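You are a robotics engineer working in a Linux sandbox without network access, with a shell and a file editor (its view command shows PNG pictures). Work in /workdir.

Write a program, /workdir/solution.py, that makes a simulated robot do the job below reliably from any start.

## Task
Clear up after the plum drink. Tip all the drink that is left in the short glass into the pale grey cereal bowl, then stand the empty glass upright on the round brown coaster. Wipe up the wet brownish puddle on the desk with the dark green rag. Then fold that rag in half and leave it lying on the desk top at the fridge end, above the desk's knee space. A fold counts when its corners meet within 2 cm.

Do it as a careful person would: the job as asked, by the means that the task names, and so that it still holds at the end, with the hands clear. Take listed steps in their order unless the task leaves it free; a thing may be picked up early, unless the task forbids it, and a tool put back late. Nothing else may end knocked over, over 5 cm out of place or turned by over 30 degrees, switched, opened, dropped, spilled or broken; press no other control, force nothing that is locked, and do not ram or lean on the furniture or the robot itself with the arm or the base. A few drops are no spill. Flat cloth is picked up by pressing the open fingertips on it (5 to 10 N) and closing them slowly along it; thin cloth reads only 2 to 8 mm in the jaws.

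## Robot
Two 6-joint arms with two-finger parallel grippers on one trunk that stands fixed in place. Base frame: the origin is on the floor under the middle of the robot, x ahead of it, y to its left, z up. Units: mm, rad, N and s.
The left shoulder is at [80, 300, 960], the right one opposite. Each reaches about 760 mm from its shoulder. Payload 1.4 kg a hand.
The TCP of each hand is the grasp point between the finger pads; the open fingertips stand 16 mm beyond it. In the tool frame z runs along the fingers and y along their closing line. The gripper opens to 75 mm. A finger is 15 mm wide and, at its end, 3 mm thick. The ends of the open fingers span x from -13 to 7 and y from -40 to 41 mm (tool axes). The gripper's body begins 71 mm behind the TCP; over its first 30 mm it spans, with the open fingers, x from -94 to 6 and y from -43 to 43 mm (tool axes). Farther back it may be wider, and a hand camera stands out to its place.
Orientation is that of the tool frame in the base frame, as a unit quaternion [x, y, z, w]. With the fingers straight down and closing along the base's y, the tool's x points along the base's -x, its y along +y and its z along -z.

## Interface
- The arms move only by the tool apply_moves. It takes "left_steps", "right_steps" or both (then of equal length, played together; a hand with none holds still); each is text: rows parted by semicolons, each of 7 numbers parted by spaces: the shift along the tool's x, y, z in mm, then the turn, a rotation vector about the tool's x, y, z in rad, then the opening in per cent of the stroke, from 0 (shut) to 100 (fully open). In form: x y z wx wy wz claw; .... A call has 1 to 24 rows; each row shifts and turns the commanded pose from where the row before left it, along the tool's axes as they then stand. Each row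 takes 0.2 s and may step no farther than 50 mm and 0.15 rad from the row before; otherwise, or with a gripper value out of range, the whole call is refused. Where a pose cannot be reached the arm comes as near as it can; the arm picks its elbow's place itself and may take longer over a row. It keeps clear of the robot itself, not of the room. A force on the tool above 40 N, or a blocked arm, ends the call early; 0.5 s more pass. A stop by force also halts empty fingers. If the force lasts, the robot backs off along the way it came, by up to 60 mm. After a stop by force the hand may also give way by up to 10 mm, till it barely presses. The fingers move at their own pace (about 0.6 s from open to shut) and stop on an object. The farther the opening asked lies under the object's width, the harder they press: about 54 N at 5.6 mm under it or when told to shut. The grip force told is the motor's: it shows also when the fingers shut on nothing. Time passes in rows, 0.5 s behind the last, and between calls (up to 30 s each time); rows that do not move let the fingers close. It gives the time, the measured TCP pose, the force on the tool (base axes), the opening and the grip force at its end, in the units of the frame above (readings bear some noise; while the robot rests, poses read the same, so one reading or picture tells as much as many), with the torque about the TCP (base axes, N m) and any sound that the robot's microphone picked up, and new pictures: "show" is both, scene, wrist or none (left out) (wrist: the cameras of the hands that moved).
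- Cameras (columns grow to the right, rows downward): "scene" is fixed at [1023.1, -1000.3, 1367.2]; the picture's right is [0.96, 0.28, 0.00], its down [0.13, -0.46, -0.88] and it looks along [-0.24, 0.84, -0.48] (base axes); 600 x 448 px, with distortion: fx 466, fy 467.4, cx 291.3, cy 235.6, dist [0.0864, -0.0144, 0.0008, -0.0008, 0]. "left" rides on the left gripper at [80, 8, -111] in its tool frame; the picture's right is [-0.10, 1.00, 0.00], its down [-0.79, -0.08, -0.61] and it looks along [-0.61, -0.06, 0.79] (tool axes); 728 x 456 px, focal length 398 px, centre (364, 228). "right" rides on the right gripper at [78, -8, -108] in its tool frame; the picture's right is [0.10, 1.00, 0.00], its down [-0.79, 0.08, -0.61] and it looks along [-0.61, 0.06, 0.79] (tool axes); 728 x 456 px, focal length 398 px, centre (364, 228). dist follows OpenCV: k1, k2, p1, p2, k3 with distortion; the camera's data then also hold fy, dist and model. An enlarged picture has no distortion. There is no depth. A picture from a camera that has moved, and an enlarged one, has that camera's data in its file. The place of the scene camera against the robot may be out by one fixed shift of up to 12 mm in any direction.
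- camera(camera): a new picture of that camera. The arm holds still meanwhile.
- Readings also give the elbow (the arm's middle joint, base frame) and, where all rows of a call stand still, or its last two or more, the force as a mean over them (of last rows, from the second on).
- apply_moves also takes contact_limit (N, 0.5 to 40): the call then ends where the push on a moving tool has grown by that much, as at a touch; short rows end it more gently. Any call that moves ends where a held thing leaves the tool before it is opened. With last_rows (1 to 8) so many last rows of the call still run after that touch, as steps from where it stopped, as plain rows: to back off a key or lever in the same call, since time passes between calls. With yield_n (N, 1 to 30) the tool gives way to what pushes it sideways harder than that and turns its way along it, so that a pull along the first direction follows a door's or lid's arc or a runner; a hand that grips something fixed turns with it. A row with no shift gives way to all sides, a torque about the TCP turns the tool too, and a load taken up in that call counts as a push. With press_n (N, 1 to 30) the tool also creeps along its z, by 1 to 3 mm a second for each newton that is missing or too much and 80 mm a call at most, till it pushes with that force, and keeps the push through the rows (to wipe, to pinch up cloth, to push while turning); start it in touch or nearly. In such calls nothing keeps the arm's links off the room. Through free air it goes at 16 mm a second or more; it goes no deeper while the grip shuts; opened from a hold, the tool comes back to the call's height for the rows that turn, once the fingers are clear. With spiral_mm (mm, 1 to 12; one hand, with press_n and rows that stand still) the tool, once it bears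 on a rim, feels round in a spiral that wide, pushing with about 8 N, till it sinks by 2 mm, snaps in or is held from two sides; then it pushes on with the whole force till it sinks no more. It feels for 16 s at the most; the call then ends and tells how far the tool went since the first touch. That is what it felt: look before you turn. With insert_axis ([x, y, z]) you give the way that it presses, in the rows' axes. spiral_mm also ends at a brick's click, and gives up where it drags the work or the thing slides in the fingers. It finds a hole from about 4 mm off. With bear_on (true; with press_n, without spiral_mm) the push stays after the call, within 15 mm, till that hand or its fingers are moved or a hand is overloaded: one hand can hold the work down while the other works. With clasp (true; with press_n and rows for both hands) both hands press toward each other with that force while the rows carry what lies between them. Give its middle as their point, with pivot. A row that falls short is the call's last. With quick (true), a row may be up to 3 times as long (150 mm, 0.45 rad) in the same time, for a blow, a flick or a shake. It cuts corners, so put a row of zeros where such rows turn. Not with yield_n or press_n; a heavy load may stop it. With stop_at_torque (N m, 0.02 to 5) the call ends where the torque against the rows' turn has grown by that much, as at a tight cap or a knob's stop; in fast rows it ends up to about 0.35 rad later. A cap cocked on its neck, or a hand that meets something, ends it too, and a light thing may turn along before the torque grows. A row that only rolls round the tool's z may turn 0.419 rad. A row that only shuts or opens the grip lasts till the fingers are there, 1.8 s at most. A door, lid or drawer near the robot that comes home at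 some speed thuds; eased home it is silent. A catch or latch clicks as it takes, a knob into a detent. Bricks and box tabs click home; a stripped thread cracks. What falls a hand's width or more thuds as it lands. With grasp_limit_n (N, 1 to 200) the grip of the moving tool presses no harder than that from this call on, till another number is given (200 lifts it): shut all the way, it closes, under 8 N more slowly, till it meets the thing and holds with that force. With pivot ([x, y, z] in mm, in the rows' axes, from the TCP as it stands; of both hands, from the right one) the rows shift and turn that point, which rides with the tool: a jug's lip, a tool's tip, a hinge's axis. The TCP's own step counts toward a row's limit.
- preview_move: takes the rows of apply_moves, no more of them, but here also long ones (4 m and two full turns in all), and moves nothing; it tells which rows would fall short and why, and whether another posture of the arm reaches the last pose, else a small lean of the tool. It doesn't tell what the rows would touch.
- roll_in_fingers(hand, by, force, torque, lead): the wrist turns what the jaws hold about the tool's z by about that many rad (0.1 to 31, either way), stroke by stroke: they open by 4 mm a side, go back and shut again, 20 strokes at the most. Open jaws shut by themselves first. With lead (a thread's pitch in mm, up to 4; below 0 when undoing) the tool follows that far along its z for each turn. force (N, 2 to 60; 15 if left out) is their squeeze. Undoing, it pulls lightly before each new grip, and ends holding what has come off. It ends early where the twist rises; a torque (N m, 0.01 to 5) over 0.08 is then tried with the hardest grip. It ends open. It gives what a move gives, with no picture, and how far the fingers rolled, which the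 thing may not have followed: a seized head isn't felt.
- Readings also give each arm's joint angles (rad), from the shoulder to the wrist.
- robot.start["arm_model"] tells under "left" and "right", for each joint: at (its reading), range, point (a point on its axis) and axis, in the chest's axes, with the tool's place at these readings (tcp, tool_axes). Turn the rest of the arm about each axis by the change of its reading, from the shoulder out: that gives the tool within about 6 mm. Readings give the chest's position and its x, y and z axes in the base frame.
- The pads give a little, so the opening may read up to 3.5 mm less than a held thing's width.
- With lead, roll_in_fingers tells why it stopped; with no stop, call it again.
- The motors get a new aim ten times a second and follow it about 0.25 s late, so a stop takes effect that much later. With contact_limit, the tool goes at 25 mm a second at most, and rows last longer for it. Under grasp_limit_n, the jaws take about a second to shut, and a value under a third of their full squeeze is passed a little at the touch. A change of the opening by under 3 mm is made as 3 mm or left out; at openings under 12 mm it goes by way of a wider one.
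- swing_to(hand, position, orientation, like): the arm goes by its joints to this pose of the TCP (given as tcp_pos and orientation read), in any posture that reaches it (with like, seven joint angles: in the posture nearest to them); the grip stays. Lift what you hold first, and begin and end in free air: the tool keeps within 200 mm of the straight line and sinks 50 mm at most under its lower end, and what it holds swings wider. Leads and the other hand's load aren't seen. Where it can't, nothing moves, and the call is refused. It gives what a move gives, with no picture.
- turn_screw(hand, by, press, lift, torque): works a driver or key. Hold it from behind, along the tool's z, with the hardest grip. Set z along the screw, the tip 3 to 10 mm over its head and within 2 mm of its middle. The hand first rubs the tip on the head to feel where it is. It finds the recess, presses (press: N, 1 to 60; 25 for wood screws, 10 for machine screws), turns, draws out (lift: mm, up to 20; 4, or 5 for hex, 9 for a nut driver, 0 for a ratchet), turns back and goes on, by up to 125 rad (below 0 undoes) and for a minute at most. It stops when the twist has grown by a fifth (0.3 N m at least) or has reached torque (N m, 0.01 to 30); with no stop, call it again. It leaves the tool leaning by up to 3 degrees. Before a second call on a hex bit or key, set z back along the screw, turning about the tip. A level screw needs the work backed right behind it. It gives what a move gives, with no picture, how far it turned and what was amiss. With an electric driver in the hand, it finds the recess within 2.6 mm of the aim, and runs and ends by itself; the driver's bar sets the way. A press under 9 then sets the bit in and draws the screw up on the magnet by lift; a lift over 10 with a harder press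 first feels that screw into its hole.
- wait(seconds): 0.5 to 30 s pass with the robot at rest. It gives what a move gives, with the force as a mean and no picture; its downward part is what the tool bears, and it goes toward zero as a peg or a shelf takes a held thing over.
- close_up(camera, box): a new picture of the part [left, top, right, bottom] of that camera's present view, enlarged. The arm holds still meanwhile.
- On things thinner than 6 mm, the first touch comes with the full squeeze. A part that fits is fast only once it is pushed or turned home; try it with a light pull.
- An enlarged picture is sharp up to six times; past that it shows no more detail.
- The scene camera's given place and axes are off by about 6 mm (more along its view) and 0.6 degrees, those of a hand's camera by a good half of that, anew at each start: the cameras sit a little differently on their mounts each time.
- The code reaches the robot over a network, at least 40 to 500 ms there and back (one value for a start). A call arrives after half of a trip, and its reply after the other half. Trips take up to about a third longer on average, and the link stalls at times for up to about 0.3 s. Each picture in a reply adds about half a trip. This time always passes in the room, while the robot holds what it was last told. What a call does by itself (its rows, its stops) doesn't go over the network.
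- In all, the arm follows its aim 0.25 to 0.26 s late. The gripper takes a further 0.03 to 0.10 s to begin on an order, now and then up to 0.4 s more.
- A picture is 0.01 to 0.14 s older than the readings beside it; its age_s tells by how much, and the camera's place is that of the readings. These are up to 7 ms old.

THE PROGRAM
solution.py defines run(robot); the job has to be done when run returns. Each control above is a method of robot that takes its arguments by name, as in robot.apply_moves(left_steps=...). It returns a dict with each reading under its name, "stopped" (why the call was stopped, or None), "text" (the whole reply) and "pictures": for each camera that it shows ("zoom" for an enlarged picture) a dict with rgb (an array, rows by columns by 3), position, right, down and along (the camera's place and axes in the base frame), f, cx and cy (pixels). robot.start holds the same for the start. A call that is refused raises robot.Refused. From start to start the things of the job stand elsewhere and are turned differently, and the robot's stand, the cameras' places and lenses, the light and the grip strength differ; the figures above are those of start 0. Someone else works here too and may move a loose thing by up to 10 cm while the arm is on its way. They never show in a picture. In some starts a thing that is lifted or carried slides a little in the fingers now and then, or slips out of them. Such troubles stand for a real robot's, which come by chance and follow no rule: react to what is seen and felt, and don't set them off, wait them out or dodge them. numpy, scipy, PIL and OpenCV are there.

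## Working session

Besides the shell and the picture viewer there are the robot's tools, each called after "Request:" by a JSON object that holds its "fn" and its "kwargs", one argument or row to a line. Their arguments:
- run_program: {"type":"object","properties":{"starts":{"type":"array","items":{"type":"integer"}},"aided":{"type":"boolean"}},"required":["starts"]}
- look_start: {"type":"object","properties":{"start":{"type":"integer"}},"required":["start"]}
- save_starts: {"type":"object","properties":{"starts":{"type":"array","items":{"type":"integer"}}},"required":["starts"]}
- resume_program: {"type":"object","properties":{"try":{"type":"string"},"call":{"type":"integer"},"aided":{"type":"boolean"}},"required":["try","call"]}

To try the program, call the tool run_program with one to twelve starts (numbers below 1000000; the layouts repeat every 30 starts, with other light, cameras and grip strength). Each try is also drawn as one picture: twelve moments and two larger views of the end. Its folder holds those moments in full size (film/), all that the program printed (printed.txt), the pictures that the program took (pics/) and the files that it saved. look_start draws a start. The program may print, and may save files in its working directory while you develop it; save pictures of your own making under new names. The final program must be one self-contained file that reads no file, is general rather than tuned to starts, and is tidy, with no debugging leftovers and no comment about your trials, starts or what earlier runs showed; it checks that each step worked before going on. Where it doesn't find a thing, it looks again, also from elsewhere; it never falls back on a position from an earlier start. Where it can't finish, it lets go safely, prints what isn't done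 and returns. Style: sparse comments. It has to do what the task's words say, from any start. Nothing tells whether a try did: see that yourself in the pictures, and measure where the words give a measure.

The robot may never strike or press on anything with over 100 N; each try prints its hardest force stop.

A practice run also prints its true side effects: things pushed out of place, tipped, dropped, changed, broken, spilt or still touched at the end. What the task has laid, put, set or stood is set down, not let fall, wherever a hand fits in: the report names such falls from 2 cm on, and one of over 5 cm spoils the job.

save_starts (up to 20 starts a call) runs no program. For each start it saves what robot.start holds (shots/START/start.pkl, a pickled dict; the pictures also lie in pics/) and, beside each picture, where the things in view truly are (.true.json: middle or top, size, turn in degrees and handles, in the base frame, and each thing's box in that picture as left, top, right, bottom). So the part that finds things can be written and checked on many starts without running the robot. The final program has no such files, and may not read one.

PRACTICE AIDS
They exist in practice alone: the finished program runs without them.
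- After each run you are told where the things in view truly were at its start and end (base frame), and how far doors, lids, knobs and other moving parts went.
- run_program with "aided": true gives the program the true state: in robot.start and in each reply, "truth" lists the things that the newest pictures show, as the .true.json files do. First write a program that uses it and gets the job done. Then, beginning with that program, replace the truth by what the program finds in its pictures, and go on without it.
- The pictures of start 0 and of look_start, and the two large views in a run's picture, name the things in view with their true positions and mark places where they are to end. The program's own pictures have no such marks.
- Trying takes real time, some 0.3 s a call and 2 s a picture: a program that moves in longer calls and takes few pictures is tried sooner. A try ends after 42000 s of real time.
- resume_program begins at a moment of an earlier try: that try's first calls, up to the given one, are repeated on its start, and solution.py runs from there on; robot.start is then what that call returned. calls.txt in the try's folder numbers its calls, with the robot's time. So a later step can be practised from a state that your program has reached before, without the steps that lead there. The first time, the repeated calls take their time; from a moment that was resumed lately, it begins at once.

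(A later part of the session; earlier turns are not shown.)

```bash
cd /workdir && cat src/f_job.py
```

```text
# x, y, z, heading, pitch and roll of the poses from which the desk is first seen
LOOKOUTS = {
    "right": [(430, -320, 1010, 0, 72, 0), (450, -380, 960, 25, 66, -20), (500, -330, 930, 0, 50, 0), (520, -320, 980, 5, 58, 40),
              (470, -300, 1040, 15, 62, 0), (520, -200, 980, 25, 60, -35), (470, -120, 990, 30, 66, 0)],
    "left": [(420, 250, 1010, -10, 72, 0), (480, 140, 980, -15, 58, -40), (430, 20, 980, -40, 70, -20), (450, 120, 920, -20, 66, 0),
             (470, 60, 980, -35, 62, 35), (450, 170, 1030, -25, 62, 0), (500, 200, 960, -30, 65, 50)],
}
# how far short of the glass's middle, at what pitch and how high the hand takes it: to carry it, and to draw it nearer
GRASP = (8, 33, 42)
FAR_GRASPS = [(8, 28, 56), (8, 25, 60), (10, 22, 62)] + [(short, 20, 64) for short in range(12, 27, 2)]
# the hands' headings against the rag's open edge, and their steepest pitch, at which they keep clear of each other
HEADINGS, STEEPEST = {"right": 45, "left": -58}, {"right": 46, "left": 62}
OVER, INSET, LAND = 0, 3, 13


class Desk:
    """The two arms and what they know of the desk."""

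    def __init__(self, robot):
        self.robot = robot
        self.right, self.left = self.arms = Arm(robot, "right"), Arm(robot, "left")
        self.places, self.edges, self.puddle = {}, None, None

    @staticmethod
    def lookouts(arm):
        return [(np.array(pose[:3], float), aim(*pose[3:])) for pose in LOOKOUTS[arm.side]]

    @staticmethod
    def rise(arm):
        """The start of a path that clears the things on the desk."""
        p, R = arm.target
        if p[2] > DESK + 130:
            return []
        return next(([pose] for back in (0, 20, 40, 60, 80) for pose in [(at(p - back * unit(at(p, 0) - arm.shoulder), 140), R)]
                     if arm.reaches([pose])), [])

    def travel(self, poses, rest=0):
        for arm in poses:
            arm.relax()
        move({arm: self.rise(arm) + [pose] for arm, pose in poses.items()}, rest=rest)

    def park(self, *arms):
        self.travel({arm: self.lookouts(arm)[0] for arm in arms})

    def look(self, arm, pose):
        self.travel({arm: pose}, rest=5)
        return arm.look()

    def survey(self):
        move({arm: [(at(arm.pose[0], 220), arm.pose[1], STROKE)] for arm in self.arms})
        views = {arm: [] for arm in self.arms}
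        for poses in zip(*map(self.lookouts, self.arms)):
            move({arm: [pose] for arm, pose in zip(self.arms, poses)}, step=35, turn=0.13, rest=5)
            for arm in self.arms:
                views[arm].append(arm.look())
        self.places = calibrate(views)
        self.edges = desk_edges(views[self.right] + views[self.left])
        if self.edges is None:
            raise Unfinished("the desk's edges were not found")
        found = [rag_outline(view, self.edges) for view in views[self.left]]
        found = [points[real] for points, real in filter(None, found) if real.sum() > 100]
        if found:
            self.places["rag"] = Rag(np.vstack(found)).middle
        self.park(*self.arms)

    def locate(self, arm, kind, distance, height):
        """Where the glass, bowl or coaster stands now: seen from close by, after a search if it has gone."""
        lookouts, seen = self.lookouts(arm), None
        for _ in range(12):
            last = self.places.pop(kind, None)
            if last is None and not lookouts:
                break
            view = self.look(arm, lookouts.pop(0) if last is None else arm.vantage(last, distance, height))
            seen = seen if last is None else last
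            spot = find_place(view, kind, seen, least=0.45)
            if spot is not None:
                self.places[kind] = spot
                if last is not None and length(spot - last) < 40:
                    return spot
        raise Unfinished(f"the {kind} was not found")


class Glass:
    """The right hand's work with the glass. The left hand's camera watches the bowl and the coaster."""

    def __init__(self, desk):
        self.desk, self.arm = desk, desk.right
        self.full, self.floor = True, 0.0
        self.mouth = self.axis = None

    def held(self):
        return 55 < self.arm.opening < 73.5

    def grasp(self, spot, short, pitch, height):
        heading = bearing(spot - self.arm.shoulder)
        return at(spot - short * level(heading), height + self.floor), aim(heading, pitch)

    def take(self):
        """Grasp the glass low down. If it stands too far off for that, draw it nearer first."""
        arm, desk = self.arm, self.desk
        for _ in range(7):
            spot = desk.locate(arm, "glass", *((290, 190) if self.full else (230, 210)))
            self.floor = 6.0 * (length(spot - desk.places.get("coaster", 0)) < 60)
            plan = next((plan for plan in [GRASP] + FAR_GRASPS if arm.reaches([self.grasp(spot, *plan)])), None)
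            if plan is None:
                raise Unfinished("the glass stands out of reach")
            (p, R), ahead = self.grasp(spot, *plan), unit(spot - arm.shoulder)
            move({arm: [(p - 70 * ahead + 70 * UP, R, STROKE), (p - 70 * ahead + 12 * UP, R)]}, rest=2)
            settle({arm: (p - 70 * ahead, R)})
            move({arm: []}, rest=2)
            view = arm.look()
            seen = find_drink(view, spot, self.floor) if self.full else find_empty(view, spot, self.floor)
            if seen is None or length(seen - spot) > 15:
                continue
            p = p + (seen - spot) - max((seen - spot) @ ahead, 0) * ahead
            settle({arm: (p - 70 * ahead, R)})
            move({arm: [(p, R)]}, step=10, rest=2)
            move({arm: [(p, R, 0)]}, rest=1)
            if self.held() and plan == GRASP:
                here, axes = arm.pose
                self.mouth, self.axis = axes.T @ (at(seen, HEIGHTS["glass"] + self.floor) - here) * (1, 0, 1), unit(axes[2] * (1, 0, 1))
                return
            if self.held():
                pull = (length(seen - arm.shoulder) - 690) * ahead
                move({arm: [(p + 12 * UP, R), (p + 12 * UP - pull, R), (p - pull, R)]}, step=6, rest=2)
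                p, desk.places["glass"] = p - pull, seen - pull
            self.let_go()
        raise Unfinished("the glass could not be grasped")

    def let_go(self):
        arm = self.arm
        p, R = arm.target
        move({arm: [(p, R, STROKE)]}, rest=1)
        back = unit(arm.shoulder - at(p, 0))
        move({arm: [(p + 25 * UP + 10 * back, R), (p + 80 * UP + 45 * back, R)]}, step=10)

    def check_seat(self):
        """See how the glass sits in the fingers now."""
        if not self.held():
            raise Slipped
        view = self.arm.look()
        self.mouth, self.axis = find_seat(view, self.mouth, self.axis) or (self.mouth, self.axis)
        return view

    def facing(self, heading):
        """The hand's axes with the glass upright."""
        return aim(heading, np.degrees(np.arcsin(-self.axis[2])))

    def over(self, spot, height):
        """The hand's pose with the glass's foot this high over a spot."""
        R = self.facing(bearing(spot - self.arm.shoulder))
        return at(spot, height + HEIGHTS["glass"]) - R @ self.mouth, R

    def foot(self):
        p, R = self.arm.pose
        return p + R @ (self.mouth - HEIGHTS["glass"] * self.axis)

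    def lift(self):
        arm, start = self.arm, at(self.foot(), 0)
        back = unit(arm.shoulder - start)
        high = start + max(0, length(start - arm.shoulder) - 640) * back
        move({arm: [self.over(start + 0.1 * (high - start), 35), self.over(high, 135)]}, step=15, rest=1)
        settle({arm: self.over(high, 115)}, within=10, tries=2)
        move({arm: []}, rest=2)
        self.check_seat()

    def tipped(self, bowl, side, back, tilt):
        """The hand's pose with the glass tilted toward one side and its lip over the bowl."""
        heading = bearing(bowl - self.arm.shoulder)
        tip = rot(np.radians(tilt) * np.cross(UP, level(side)))
        swing = rot(UP * np.radians(heading - bearing((tip @ self.facing(0))[:, 2])))
        R = swing @ tip @ self.facing(0)
        lip = bowl + 5 * swing @ level(side) - (back + 0.9 * max(0, 55 - tilt)) * level(heading)
        hanging = (HEIGHTS["glass"] - self.mouth @ self.axis) * np.cos(np.radians(tilt)) + 36 * np.sin(np.radians(tilt))
        return (at(lip - R @ self.mouth - min(1, tilt / 50) * RADII["glass"] * swing @ tip @ level(side),
                   max(140, HEIGHTS["bowl"] + hanging + 42 - 0.25 * tilt)), R)

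    def way_to_pour(self, bowl):
        """The side to which the glass is tipped, how far short of the bowl's middle, and the steepest tilt."""
        for back in (0, 10, 20, 30, 40):
            for side in range(65, 91 if back else 86, 5):
                def reached(tilts):
                    return self.arm.reaches([self.tipped(bowl, side, back, tilt) for tilt in tilts])
                if reached((0, 20, 35, 55, 70, 85, 100, 112)):
                    return side, back, max(tilt for tilt in range(112, 126, 2) if tilt == 112 or reached((55, 100, tilt)))
        raise Unfinished("the bowl stands out of reach")

    def pour(self):
        arm, desk = self.arm, self.desk
        for _ in range(4):
            bowl = desk.locate(desk.left, "bowl", 380, 280)
            side, back, most = self.way_to_pour(bowl)
            move({arm: [self.tipped(bowl, side, back, tilt) for tilt in (0, 20, 35)]}, step=15, turn=0.07, rest=2)
            settle({arm: self.tipped(bowl, side, back, 35)}, within=4)
            self.check_seat()
            seen = find_place(desk.left.look(), "bowl", bowl, least=0.3)
            if seen is not None and length(seen - bowl) < 15:
                break
            self.withdraw(bowl, side, back, (35, 20, 0))
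        else:
            raise Unfinished("the bowl does not stay in its place")
        # A brisk turn keeps the drink from running down the glass's side.
        move({arm: [self.tipped(bowl, side, back, tilt) for tilt in np.linspace(35, most, int((most - 35) / 7.5) + 2)[1:]]},
             step=40, turn=0.149, rest=15)
        self.withdraw(bowl, side, back, (90, 65, 40, 20, 0))
        view = self.check_seat()
        self.full = find_drink(view, self.foot(), self.foot()[2] - DESK) is not None

    def withdraw(self, bowl, side, back, tilts):
        poses = [self.tipped(bowl, side, back + 35 - 0.2 * tilt, tilt) for tilt in tilts]
        move({self.arm: [(p + 22 * UP, R) for p, R in poses]}, step=20, turn=0.14, rest=3)

    def stand(self):
        """Set the glass on the coaster, and see whether it is well on it."""
        arm, desk = self.arm, self.desk
        for _ in range(4):
            coaster = desk.locate(desk.left, "coaster", 340, 260)
            p, R = arm.target
            move({arm: [(at(self.over(coaster, 0)[0], p[2] - DESK), self.over(coaster, 0)[1]), self.over(coaster, 60)]}, step=20, rest=3)
            self.check_seat()
            seen = find_place(desk.left.look(), "coaster", coaster, least=0.3)
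            if seen is not None and length(seen - coaster) < 12:
                break
            move({arm: [self.over(coaster, 130)]})
        settle({arm: self.over(coaster, 40)}, within=2, tries=2)
        settle({arm: self.over(coaster, 25)}, within=2, tries=1)
        self.check_seat()
        height = 4
        for _ in range(3):
            move({arm: [self.over(coaster, height)]}, step=5, rest=2)
            gap = self.foot()[2] - DESK - 6
            if gap < 3:
                break
            height -= min(gap + 1, 8)
        desk.places["glass"] = coaster
        self.let_go()
        desk.park(desk.left)
        spot = desk.locate(arm, "glass", 230, 210)
        seen = find_place(arm.look(), "coaster", coaster, least=0.35)
        desk.places["coaster"] = coaster if seen is None else seen
        return length(spot - desk.places["coaster"]) < 16

    def clear_away(self):
        for _ in range(6):
            try:
                self.take()
                self.lift()
                for _ in range(3):
                    if self.full:
                        self.pour()
                if self.stand():
                    return self.desk.park(self.arm)
            except Slipped:
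                self.desk.places["glass"] = at(self.foot(), 0)
                self.let_go()
        raise Unfinished("the glass does not stand on the coaster")


class Cloth:
    """The work with the rag. It lies doubled, with its open side toward the fridge."""

    def __init__(self, desk):
        self.desk, self.right, self.left = desk, desk.right, desk.left

    def find(self):
        desk, arm = self.desk, self.left
        lookouts, seen = desk.lookouts(arm), []
        for _ in range(12):
            last = desk.places.pop("rag", None)
            if last is None and not lookouts:
                break
            view = desk.look(arm, lookouts.pop(0) if last is None else arm.vantage(last, 150 + 30 * len(seen), 330 + 25 * len(seen), below=9))
            points, real = rag_outline(view, desk.edges) or (None, np.zeros(0, bool))
            if real.sum() < 100:
                continue
            rag = Rag(points[real])
            desk.places["rag"] = rag.middle
            if last is not None and (real.mean() > 0.7 or len(seen) > 1):
                return rag
            seen.append(rag)
        raise Unfinished("the rag was not found")

    def slide(self, rag, path):
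        """Press the open fingertips on the rag and take it through these middles and turns."""
        arm, bias = self.left, bearing(np.mean([middle for middle, _ in path], axis=0) - self.left.shoulder) - (rag.turn + path[-1][1]) / 2

        def pose(middle, turn, height=0):
            R = aim(bias + turn, pitch)
            return at(middle, height) - R @ TIP, R, STROKE
        for pitch in range(68, 39, -4):
            if arm.reaches([pose(rag.middle, rag.turn, 50)] + [pose(*stop, 50) for stop in path]):
                break
        move({arm: [pose(rag.middle, rag.turn, 70), pose(rag.middle, rag.turn, 28)]}, rest=1)
        settle({arm: pose(rag.middle, rag.turn, 25)}, within=3)
        move({arm: [pose(rag.middle, rag.turn)]}, step=5)
        grip = at(arm.pose[0] + arm.pose[1] @ TIP, 0) - rag.middle
        move({arm: [pose(middle + grip, turn) for middle, turn in path]}, step=12, rest=1)
        middle, turn = path[-1]
        lag = middle + grip - at(arm.pose[0] + arm.pose[1] @ TIP, 0)
        move({arm: [pose(middle + grip + lag, turn)]}, step=10, rest=1)
        move({arm: [pose(middle + grip + 0.3 * lag, turn, 20), pose(middle + grip, turn, 60)]}, step=10)
        self.desk.places["rag"] = middle

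    def room(self, middle, half=92):
        """The place nearest to this one where the rag is on the desk and clear of the bowl and the coaster."""
        spots = middle + grid((120, 5), (120, 5), (0, 1))
        free = (spots[:, 0] > self.desk.edges[0] + half + 8) & (spots[:, 1] < self.desk.edges[1] - half - 20)
        for kind, radius in (("bowl", 58), ("coaster", 60)):
            free &= length(np.maximum(np.abs(spots - self.desk.places[kind])[:, :2] - half, 0)) > radius
        return spots[np.argmin(length(spots - middle) + 1000 * ~free)]

    def wet(self):
        """Points of the desk that are still wet."""
        desk = self.desk
        view = desk.look(self.left, self.left.vantage(desk.places["puddle"], 170, 270))
        things = [(desk.places["coaster"], 62), (desk.places["bowl"], 80)]
        open_desk = np.all([length(view.ground - spot) > radius for spot, radius in things], axis=0)
        open_desk &= (view.ground[..., 0] > desk.edges[0] + 5) & (length(view.ground - desk.places["puddle"]) < 130)
        rag = rag_outline(view, desk.edges)
        if rag is not None:
            cover = cv2.fillConvexPoly(np.zeros(open_desk.shape, np.uint8), cv2.convexHull(view.px(rag[0] + LAYER * UP).astype(np.int32)), 1)
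            open_desk &= cv2.dilate(cover, np.ones((15, 15))) == 0
        blobs = view.blobs(open_desk & (view.red > 0.06) & (view.blue < -0.05) & (view.light > 0.4), least=25)
        return view.ground[np.any(blobs, axis=0)] if blobs else np.zeros((0, 3))

    def wipe(self):
        desk = self.desk
        if "puddle" not in desk.places:
            raise Unfinished("the puddle was not found")
        middle = desk.places["puddle"]
        for _ in range(4):
            strokes = [(0, -20), (20, 25), (20, -20), (-20, 25), (-20, -20), (0, 25), (0, -20)]
            self.slide(self.find(), [(self.room(middle + (*stroke, 0)), 0) for stroke in strokes] + [(self.room(at((middle[0], middle[1] + 170), 0)), 0)])
            wet = self.wet()
            if len(wet) < 60:
                return
            middle = wet.mean(axis=0)
        raise Unfinished("some of the puddle is left")

    def place(self):
        """Lay the rag square to the desk where both hands reach its corners."""
        for _ in range(4):
            rag = self.find()
            goal = self.room(at((self.desk.edges[0] + 115, min(122, self.desk.edges[1] - 140)), 0))
            if length(rag.middle - goal) < 9 and abs(rag.turn) < 4:
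                break
            self.slide(rag, [(goal, 0)])
        return rag

    def edge_view(self, rag):
        arm = self.left
        middle = rag.corners[:2].mean(axis=0)
        for pitch in range(72, 50, -3):
            R = aim(rag.turn - 85, pitch)
            pose = at(middle + 105 * level(rag.turn + 95), 155) - R @ CAMERA, R, STROKE
            if arm.reaches([pose]):
                break
        return self.desk.look(arm, pose)

    def top_corners(self, rag):
        self.edge_view(rag)
        return rag.corners[:2]

    def fingers(self, arm, spot, heading, opening=0.0, lean=0.0):
        """The steepest pose in reach that has the fingertip nearer to the rag's middle at this spot."""
        for pitch in range(STEEPEST[arm.side], 33, -2):
            R = rot(level(heading) * np.radians(lean)) @ aim(heading, pitch)
            p = spot - R @ (TIP - (0, opening / 2, 0))
            if arm.reaches([(p + 12 * UP + 12 * unit(at(p, 0) - arm.shoulder), R)]):
                break
        return p, R

    def scoop(self, rag, corners):
        """Pick up corners of the top layer: one finger holds it down, the other sweeps the corner against it."""
        poses = {}
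        for arm, corner in corners.items():
            heading = rag.turn + HEADINGS[arm.side]
            poses[arm] = self.fingers(arm, corner - 26 * level(heading + 90), heading, 40, lean=2)

        def both(height, opening=40.0, back=0.0, claw=None):
            return {arm: [(p + height * UP - back * unit(at(R[:, 2], 0) - DESK * UP) - R[:, 1] * (40 - opening) / 2, R,
                           opening if claw is None else claw)] for arm, (p, R) in poses.items()}
        self.desk.travel({arm: path[0] for arm, path in both(90, back=70).items()})
        move(both(35), step=20, rest=2)
        settle({arm: path[0] for arm, path in both(25).items()})
        move(both(3), step=5, rest=2)
        move(both(3, 13), step=2)
        move(both(3, 6, claw=0), step=9, rest=1)
        return all(1 < arm.opening < 4.7 for arm in corners)

    def release(self, arms):
        for opening, height, step in ((22, 2, 3), (22, 50, 12)):
            move({arm: [(p + height * UP + R[:, 1] * (opening - arm.claw) / 2, R, opening)] for arm in arms for p, R in [arm.target]}, step=step, rest=1)

    def swing(self, rag, arm, start, goal, angle, closing):
        """A hand's pose with the top layer turned up by this angle about the fold."""
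        turned, shrink = np.radians(angle), 1 - 0.12 * np.sin(np.radians(2 * angle)) ** 2
        spot = start - 140 * (1 - shrink * np.cos(turned)) * rag.out + (16 + 119 * shrink * np.sin(turned)) * UP
        spot = spot + closing * max(0, 1 - angle / 80) * (goal - start)
        return self.fingers(arm, spot, rag.turn + HEADINGS[arm.side] + angle / 180 * (-15 if arm is self.right else 8))

    def turn_over(self, rag, tops):
        """Open the rag by its two top corners, as far as there is room, and fold it with these on the lower ones."""
        arms = self.right, self.left
        shifts = self.disparity(rag), 0
        if not self.scoop(rag, {arm: top + shift for arm, top, shift in zip(arms, tops, shifts)}):
            return self.release(arms)
        starts = {arm: at(arm.pose[0] + arm.pose[1] @ TIP, 0) for arm in arms}
        goals = {arm: corner + shift + OVER * rag.out + sign * INSET * rag.along
                 for arm, corner, shift, sign in zip(arms, rag.corners, shifts, (1, -1))}

        def paths(angles, closing):
            return {arm: [self.swing(rag, arm, starts[arm], goals[arm], angle, closing) for angle in angles] for arm in arms}

        def clear(angle):
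            return all(arm.reaches(path) and length(at(path[0][0], 0) - self.desk.places["bowl"]) > 125 for arm, path in paths([angle], 0).items())
        angles = [15, 30, 45, 60, 75, 90]
        while angles[-1] < 175 and clear(min(angles[-1] + 15, 175)):
            angles.append(min(angles[-1] + 15, 175))
        move(paths(angles, 0), step=14, rest=2)
        self.lay()
        move(paths(angles[-2::-1] + [5], 1), step=14, rest=1)
        landing = {arm: (p - (16 - LAND) * UP, R) for arm, [(p, R)] in paths([0], 1).items()}
        settle({arm: (p + 6 * UP, R) for arm, (p, R) in landing.items()}, within=2, tries=2)
        move({arm: [pose] for arm, pose in landing.items()}, step=4, rest=1)
        self.lay()
        self.release(arms)

    def lay(self):
        pass

    def disparity(self, rag):
        """How far from the left hand's camera the right hand's one sees the rag's near corner."""
        view = self.desk.look(self.right, self.right.vantage(rag.middle, 210, 260, below=9))
        points, real = rag_outline(view, self.desk.edges) or (None, np.zeros(0, bool))
        shift = Rag(points[real]).corners[0] - rag.corners[0] if real.sum() > 100 else np.zeros(3)
        return shift * (length(shift) < 15)

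    def fold(self):
        rag = self.place()
        tops = self.top_corners(rag)
        self.desk.park(self.left)
        self.turn_over(rag, tops)
        self.desk.park(self.right)
        rag = self.find()
        self.top_corners(rag)
        self.desk.park(*self.desk.arms)


def run(robot):
    desk = Desk(robot)
    try:
        desk.survey()
        Glass(desk).clear_away()
        cloth = Cloth(desk)
        cloth.wipe()
        cloth.fold()
    except Unfinished as why:
        print("Not done:", why)
```

```bash
cd /workdir && cat src/d_calib.py src/e_rag.py ld.py t47.py t46.py t23.py t37.py
```

```text
def fingertip_pixels(views):
    """Where the two open fingertips show. They alone stay dark in all the views."""
    light = np.sort([view.light for view in views], axis=0)[-2]
    expected = views[0].tool_px(FINGERTIPS)
    tips = []
    for u, v in expected.astype(int):
        window = cv2.resize(light[v - 40:v + 50, u - 45:u + 45], None, fx=4, fy=4, interpolation=cv2.INTER_CUBIC)
        limit = (np.percentile(window, 5) + np.percentile(window, 60)) / 2
        _, labels = cv2.connectedComponents((window < limit).astype(np.uint8))
        finger = np.argwhere(labels == np.bincount(labels[-1][labels[-1] > 0], minlength=2).argmax())
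        if not len(finger):
            raise Unfinished("a hand camera does not show the fingertips")
        end = finger[finger[:, 0] <= finger[:, 0].min() + 6]
        tips.append((np.array([end[:, 1].mean(), end[:, 0].min()]) + 0.5) / 4 - 0.5 + [u - 45, v - 40])
    return np.array(tips)


def sightings(view, rough):
    """What a view shows: (thing, height, pixel, its tolerance, distance or None)."""
    found = []
    for name in ("puddle", "coaster", "glass") if rough else ("puddle",):
        spot = find_patch(view, name)
        if spot is not None:
            found.append((name, spot, view.px(spot), 4.0 if name == "glass" else 1.0, None))
    for name in () if rough else RADII:
        spot = find_rim(view, name)
        if spot is not None:
            found.append((name, at(spot, HEIGHTS[name]), view.px(spot), 1.0, length(spot - view.origin)))
    return found


def calibrate(views):
    """Fit the arms' errors to the fingertips, the room's straight edges and the things in view. Gives their places."""
    arms = list(views)
    every = [view for arm in arms for view in views[arm]]
    tips = {arm: fingertip_pixels(views[arm]) for arm in arms}
    lines = [view.lines() for view in every]
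    count = 15 * len(arms)

    def misfit(x, tolerance):
        errors = dict(zip(arms, x[:count].reshape(-1, 15) * Arm.SPREAD))
        spots = {name: mark + np.r_[shift, 0] for (name, mark), shift in zip(marks.items(), x[count:].reshape(-1, 2))}
        terms = []
        for view, ends, things in zip(every, lines, seen):
            view.place(errors[view.arm])
            normals = unit(np.cross(view.ray(ends[:, 0]), view.ray(ends[:, 1])))
            skew = normals[np.arange(len(ends)), np.abs(normals).argmin(axis=1)]
            terms.append(skew * length(ends[:, 0] - ends[:, 1]))
            for name, _, pixel, slack, distance in things:
                terms.append((view.px(spots[name]) - pixel) / slack)
                if distance:
                    terms.append([(length(spots[name] - view.origin) / distance - 1) / 0.012])
        terms = np.concatenate(terms) / tolerance
        terms = np.sign(terms) * np.sqrt(2 * np.log1p(terms ** 2 / 2)) * min(tolerance, 2)
        ends = [(views[arm][0].tool_px(FINGERTIPS) - tips[arm]).ravel() / 3 for arm in arms]
        return np.concatenate([terms, *ends, x[:count]])

    for rough, tolerances in ((True, (30, 8, 2)), (False, (4, 1))):
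        seen = [sightings(view, rough) for view in every]
        flat = [thing for things in seen for thing in things]
        marks = {name: np.median([thing[1] for thing in flat if thing[0] == name], axis=0) for name, *_ in flat}
        x = np.concatenate([arm.errors / Arm.SPREAD for arm in arms] + [np.zeros(2 * len(marks))])
        for tolerance in tolerances:
            x = least_squares(misfit, x, args=(tolerance,), max_nfev=10).x
        for arm, errors in zip(arms, x[:count].reshape(-1, 15) * Arm.SPREAD):
            arm.errors = errors
        for view in every:
            view.place()
            view.survey()
    return {name: at(mark[:2] + shift, 0) for (name, mark), shift in zip(marks.items(), x[count:].reshape(-1, 2))}



def desk_edges(views):
    """The x of the desk's front edge and the y of its left edge: the innermost long lines round its top."""
    ends = np.array([view.on(ends, DESK) for view in views for ends in view.lines() if (view.ray(ends)[:, 2] < -0.15).all()])
    middle, span = ends.mean(axis=1), np.abs(ends[:, 0] - ends[:, 1])
    edges = []
    for k, inward, likely in ((0, 1, (480, 0)), (1, -1, (750, 320))):
        chosen = (np.abs(middle[:, :2] - likely) < np.roll((150, 330), k)).all(axis=1) & (span[:, k] < 0.05 * span[:, 1 - k]) & (span[:, 1 - k] > 120)
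        places, lengths = inward * middle[chosen, k], span[chosen, 1 - k]
        backed = places[(np.abs(places - places[:, None]) < 6) @ lengths > 650]
        if not len(backed):
            return None
        edges.append(inward * np.median(backed[backed > backed.max() - 12]))
    return edges


def rag_outline(view, edges):
    """Points along the rag's foot on the desk, and which of them are real edges and not cut-offs."""
    inside = (view.ground[..., 0] > edges[0] + 2) & (view.ground[..., 1] < edges[1] - 2) & view.near
    red, blue = (cv2.GaussianBlur(channel, (0, 0), 1.2) for channel in (view.red, view.blue))
    olive = inside & (blue < -0.075) & (red < 0.3 - 0.35 * view.light) & (view.light < 0.8)
    olive = cv2.morphologyEx(olive.astype(np.uint8), cv2.MORPH_OPEN, np.ones((3, 3)))
    olive = cv2.morphologyEx(olive, cv2.MORPH_CLOSE, np.ones((7, 7))) > 0
    blobs = [blob for blob in view.blobs(olive, least=1500) if (red[blob] < -0.04).mean() > 0.1 and np.median(view.light[blob]) > 0.15]
    if not blobs:
        return None
    pixels = max(cv2.findContours(max(blobs, key=np.sum).astype(np.uint8), cv2.RETR_EXTERNAL, cv2.CHAIN_APPROX_NONE)[0], key=len)[:, 0]
    real = cv2.erode(inside.astype(np.uint8), np.ones((5, 5)))[pixels[:, 1], pixels[:, 0]] > 0
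    points = view.on(pixels, DESK + LAYER)
    out = np.cross(np.roll(points, -8, axis=0) - np.roll(points, 8, axis=0), UP)
    out *= np.sign(np.sum(out * (points - points.mean(axis=0))))
    far = np.sum(out * (points - view.origin), axis=1) > 0
    points = np.where(far[:, None], view.on(pixels, DESK + 2 * LAYER), view.on(pixels, DESK + 1))
    points[:, 2] = DESK
    return points, real


class Rag:
    """The rag's footprint: its corners near left, far left, far right and near right."""

    def __init__(self, points):
        (x, y), size, angle = cv2.minAreaRect(points[:, :2].astype(np.float32))
        box = np.array([at(corner, 0) for corner in cv2.boxPoints(((x, y), size, angle))])
        turn = (angle + 45) % 90 - 45
        corners = box[np.argsort([(180 - bearing(corner - at((x, y), 0)) + turn) % 360 for corner in box])]
        for reach in (30, 12, 6):
            corners = np.array([self.corner(points, corners[k], corners[k - 1], corners[(k + 1) % 4], reach) for k in range(4)])
        self.corners, self.middle = corners, corners.mean(axis=0)
        self.along = unit(corners[1] - corners[0])
        self.out = np.cross(UP, self.along)
        self.turn = bearing(self.along)
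        self.width, self.depth = length(corners[1] - corners[0]), (corners[:2] - corners[2:]).mean(axis=0) @ self.out

    @staticmethod
    def corner(points, guess, before, after, reach):
        normals, offsets = [], []
        for other in (before, after):
            way = unit(other - guess)
            side = np.cross(UP, way)
            u, v = (points - guess) @ way, (points - guess) @ side
            for span in (0.45, 0.9):
                chosen = (u > 10) & (u < span * length(other - guess)) & (np.abs(v) < reach)
                if chosen.any() and np.ptp(u[chosen]) > 40:
                    slope, offset = np.polyfit(u[chosen], v[chosen], 1)
                    break
            else:
                slope, offset = 0, 0
            normals.append((side - slope * way)[:2])
            offsets.append(offset)
        return guess + np.r_[np.linalg.solve(normals, offsets), 0]
import pickle,sys,time
from core import *
import core
np.set_printoptions(suppress=True,linewidth=200)
class Fake: pass
def load(run):
    log=pickle.load(open(run+'/log.pkl','rb')); rb=Fake(); rb.start=log[0]['start']
    arms={s:Arm(rb,s) for s in('right','left')}; V=[]
    for i,e in enumerate(log[1:]):
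        for s,a in arms.items():
            if s+'_tcp_pos' in e['r']: a.read(e['r'])
            if s in e['r'].get('pictures',{}): V.append(View(e['r']['pictures'][s],a)); V[-1].call=i+1
    return arms,V,{t['name']:t for t in rb.start.get('truth',[])},log
def load2(run):
    log=pickle.load(open(run+'/log.pkl','rb')); rb=Fake(); rb.start=log[0]['start']
    arms={s:Arm(rb,s) for s in('right','left')}; V=[]
    for s,a in arms.items(): a.errors=log[0]['errors'][s]
    T={}
    for i,e in enumerate(log[1:]):
        T=dict(T,**{t['name']:t for t in e['r'].get('truth') or []})
        for s,a in arms.items():
            if s+'_tcp_pos' in e['r']: a.read(e['r'])
            if s in e['r'].get('pictures',{}): V.append(View(e['r']['pictures'][s],a)); V[-1].call=i+1; V[-1].T=T
    return arms,V,log
def top(view,img,x0=420,x1=760,y0=-120,y1=340,z=0,s=1.5):
    """top view: up = +x, left = +y"""
    xs=np.arange(x1,x0,-1/s); ys=np.arange(y1,y0,-1/s)
    G=np.dstack([np.repeat(xs[:,None],len(ys),1),np.repeat(ys[None],len(xs),0),np.full((len(xs),len(ys)),DESK+z)])
    return sample(img,view.px(G))
def nice(im): return (255*np.clip(im/max(1,np.percentile(im,97))*0.85,0,1)**0.75).astype(np.uint8)[...,::-1].copy()
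def sheet(ims,cols,out='v/a.png'):
    H=max(i.shape[0] for i in ims);W=max(i.shape[1] for i in ims)
    M=np.zeros((H*-(-len(ims)//cols),W*cols,3),np.uint8)
    for k,i in enumerate(ims): M[k//cols*H:k//cols*H+i.shape[0],k%cols*W:k%cols*W+i.shape[1]]=i if i.ndim==3 else i[...,None]
    cv2.imwrite(out,M)
def pics(run,calls,side=None,scale=.6):
    arms,V,log=load2(run); out=[]
    for v in V:
        if v.call in calls and side in(None,v.arm.side):
            im=cv2.resize(nice(v.rgb)[::-1,::-1],None,fx=scale,fy=scale); cv2.putText(im,f'{run[-7:]} {v.call}',(4,14),0,.5,(0,0,255),1); out.append(im)
    return out
def calls(run,a,b):
    log=pickle.load(open(run+'/log.pkl','rb'))
    for i in range(a,b+1):
        e=log[i]; r=e['r']
        if e['call']!='apply_moves': print(i,e['call'],e['kw']); continue
        for s in('right','left'):
            if s+'_steps' in e['kw']:
                R=Rotation.from_quat(r[s+'_orientation']).as_matrix()
                print(i,s[0],len(e['kw'][s+'_steps'].split(';')),'t',r['time'],r[s+'_tcp_pos'],'h/p',round(bearing(R[:,2])),round(np.degrees(np.arcsin(-R[2,2]))),'F',r[s+'_contact_force'],'o',r[s+'_opening'],r[s+'_grasp_force'],(r['stopped'] or '')[:40],[ (k,r[k]) for k in r if 'sound' in k])
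from ld import *
np.set_printoptions(precision=0)
def moved(run,name='cereal bowl'):
    log=pickle.load(open(run+'/log.pkl','rb')); last=None; out=[]
    for i,e in enumerate(log[1:],1):
        for t in e['r'].get('truth') or []:
            if t['name']==name:
                c=np.array(t['centre'])
                if last is not None and length(c-last)>1.5: out.append((i,(c-last)[:2].astype(int).tolist()))
                last=c
    return out
if __name__=='__main__':
  for r in sys.argv[1:]: print(r,'bowl',moved(r),'coaster',moved(r,'coaster'))
from t38 import *
np.set_printoptions(precision=0)
rb=Fake(); rb.start=pickle.load(open('shots/1/start.pkl','rb')); d=Desk(rb); g=Glass(d)
R=aim(0,33); g.axis=R[2]; out=[]
for n in range(30):
    G,B,C=layout(n); o=[]
    for slide in (0,17):
        g.mouth=R.T@np.array([8,0,30.-slide])
        try: o.append(g.way_to_pour(at(B,0)))
        except Unfinished: o.append(None)
    plan=next((p for p in [GRASP]+FAR_GRASPS if g.arm.reaches([g.grasp(at(G,0),*p)])),None)
    out.append((int(length((B-d.right.shoulder)[:2])),n,o,'' if plan==GRASP else plan,g.arm.reaches([g.over(C,130),g.over(C,0)])))
for k,o in enumerate(sorted(out)): print(*o,end='\n' if k%2 else ' | ')
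from ld import *
HAND=np.array([(-3,-40,8,10),(-3,40,8,10),(-12,-48,-30,20),(-12,48,-30,20),(-20,-45,-65,28),(-20,45,-65,28),(-72,-25,-86,30),(-72,25,-86,30),(-44,0,-140,38),(-70,0,-175,50),(80,0,-113,24)],float)
def clear(p,R,cyls):
    c=p+HAND[:,:3]@R.T; best=(c[:,2]-DESK-HAND[:,3]).min()
    for m,rad,h in cyls:
        d=np.hypot(np.maximum(length(c[:,:2]-m[:2])-rad,0),np.maximum(c[:,2]-DESK-h,0))-HAND[:,3]; best=min(best,d.min())
    return best
for n in (0,2,3,7,8,10,16,25,27):
    rb=Fake(); rb.start=pickle.load(open(f'shots/{n}/start.pkl','rb')); r=Arm(rb,'right')
    import json
    T={t['name']:t for t in json.load(open(f'shots/{n}/pics/000_scene.true.json'))['things']}
    G,B,C=(np.array(T[k]['centre']) for k in('short glass','cereal bowl','coaster'))
    S=np.array([60,-300,0]); h=bearing(G-S)
    ok=[p for p in(25,28,30,32,35,38,40) if r.reaches([(at(G,50),aim(h,p)),(at(G,130),aim(h,p))])]
    okc=[p for p in(25,28,30,32,35,38,40) if r.reaches([(at(C,130),aim(bearing(C-S),p)),(at(C,56),aim(bearing(C-S),p))])]
    print(n,'grasp',ok,'clear',round(clear(at(G,50),aim(h,32),[(B,75,68)])),'place',okc)
    for p in(30,35):
      res=[]
      for dh in(-20,0,15,30,45,60):
        for be in(45,60,75,90,-60,-75,-90):
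            hh=bearing(B-S)+dh*np.sign(be); a=level(hh+be); R0=aim(hh,p)
            for H in(95,105,115,125,140):
                poses=[]
                for t in(0,30,55,75,95,118):
                    Q=rot(np.radians(t)*np.cross(UP,a)); lip=at(B-15*a,H+max(0,62*np.cos(np.radians(t))**2))
                    poses.append((lip-Q@(33*a+22*UP),Q@R0))
                if min(clear(*x,[(B,75,68)]) for x in poses)>15: break
            if r.reaches(poses): res.append((H,dh,be))
      print('   pour',p,sorted(res)[:8],len(res))
from ld import *
np.set_printoptions(precision=1)
def inhand(run):
    log=pickle.load(open(run+'/log.pkl','rb')); rb=Fake(); rb.start=log[0]['start']; a=Arm(rb,'right'); a.errors=log[0]['errors']['right']
    first=None
    for i,e in enumerate(log[1:],1):
        r=e['r']
        if 'right_tcp_pos' in r: a.read(r)
        for t in r.get('truth') or []:
            if t['name']=='short glass' and 55<a.opening<73:
                p,R=a.pose; v=R.T@(np.array(t['centre'])-p)
                if first is None: first,R0=v,R
                print('  ',i,e['kw'].get('camera'),'shift(world at grasp)',R0@(v-first),'tilt',t['tilt'],'hand tilt',round(np.degrees(np.arccos(min(1,(R@R0.T@UP)[2])))),'open',a.opening)
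if __name__=='__main__':
  ims=[]
  for n,c in((0,44),(2,58),(7,50)):
    print(n); inhand(f'runs/019_start{n}')
    arms,V,log=load2(f'runs/019_start{n}'); v=[v for v in V if v.call==c][0]; u,w=v.tool_px(np.zeros((1,3)))[0].astype(int)
    for im in (nice(v.rgb),np.clip(v.light/cv2.GaussianBlur(v.light,(0,0),3)*600-450,0,255).astype(np.uint8)):
        ims.append(cv2.resize(im[:w+130,u-160:u+160][::-1,::-1],None,fx=1.3,fy=1.3))
  sheet(ims[::2]+ims[1::2],3)
```

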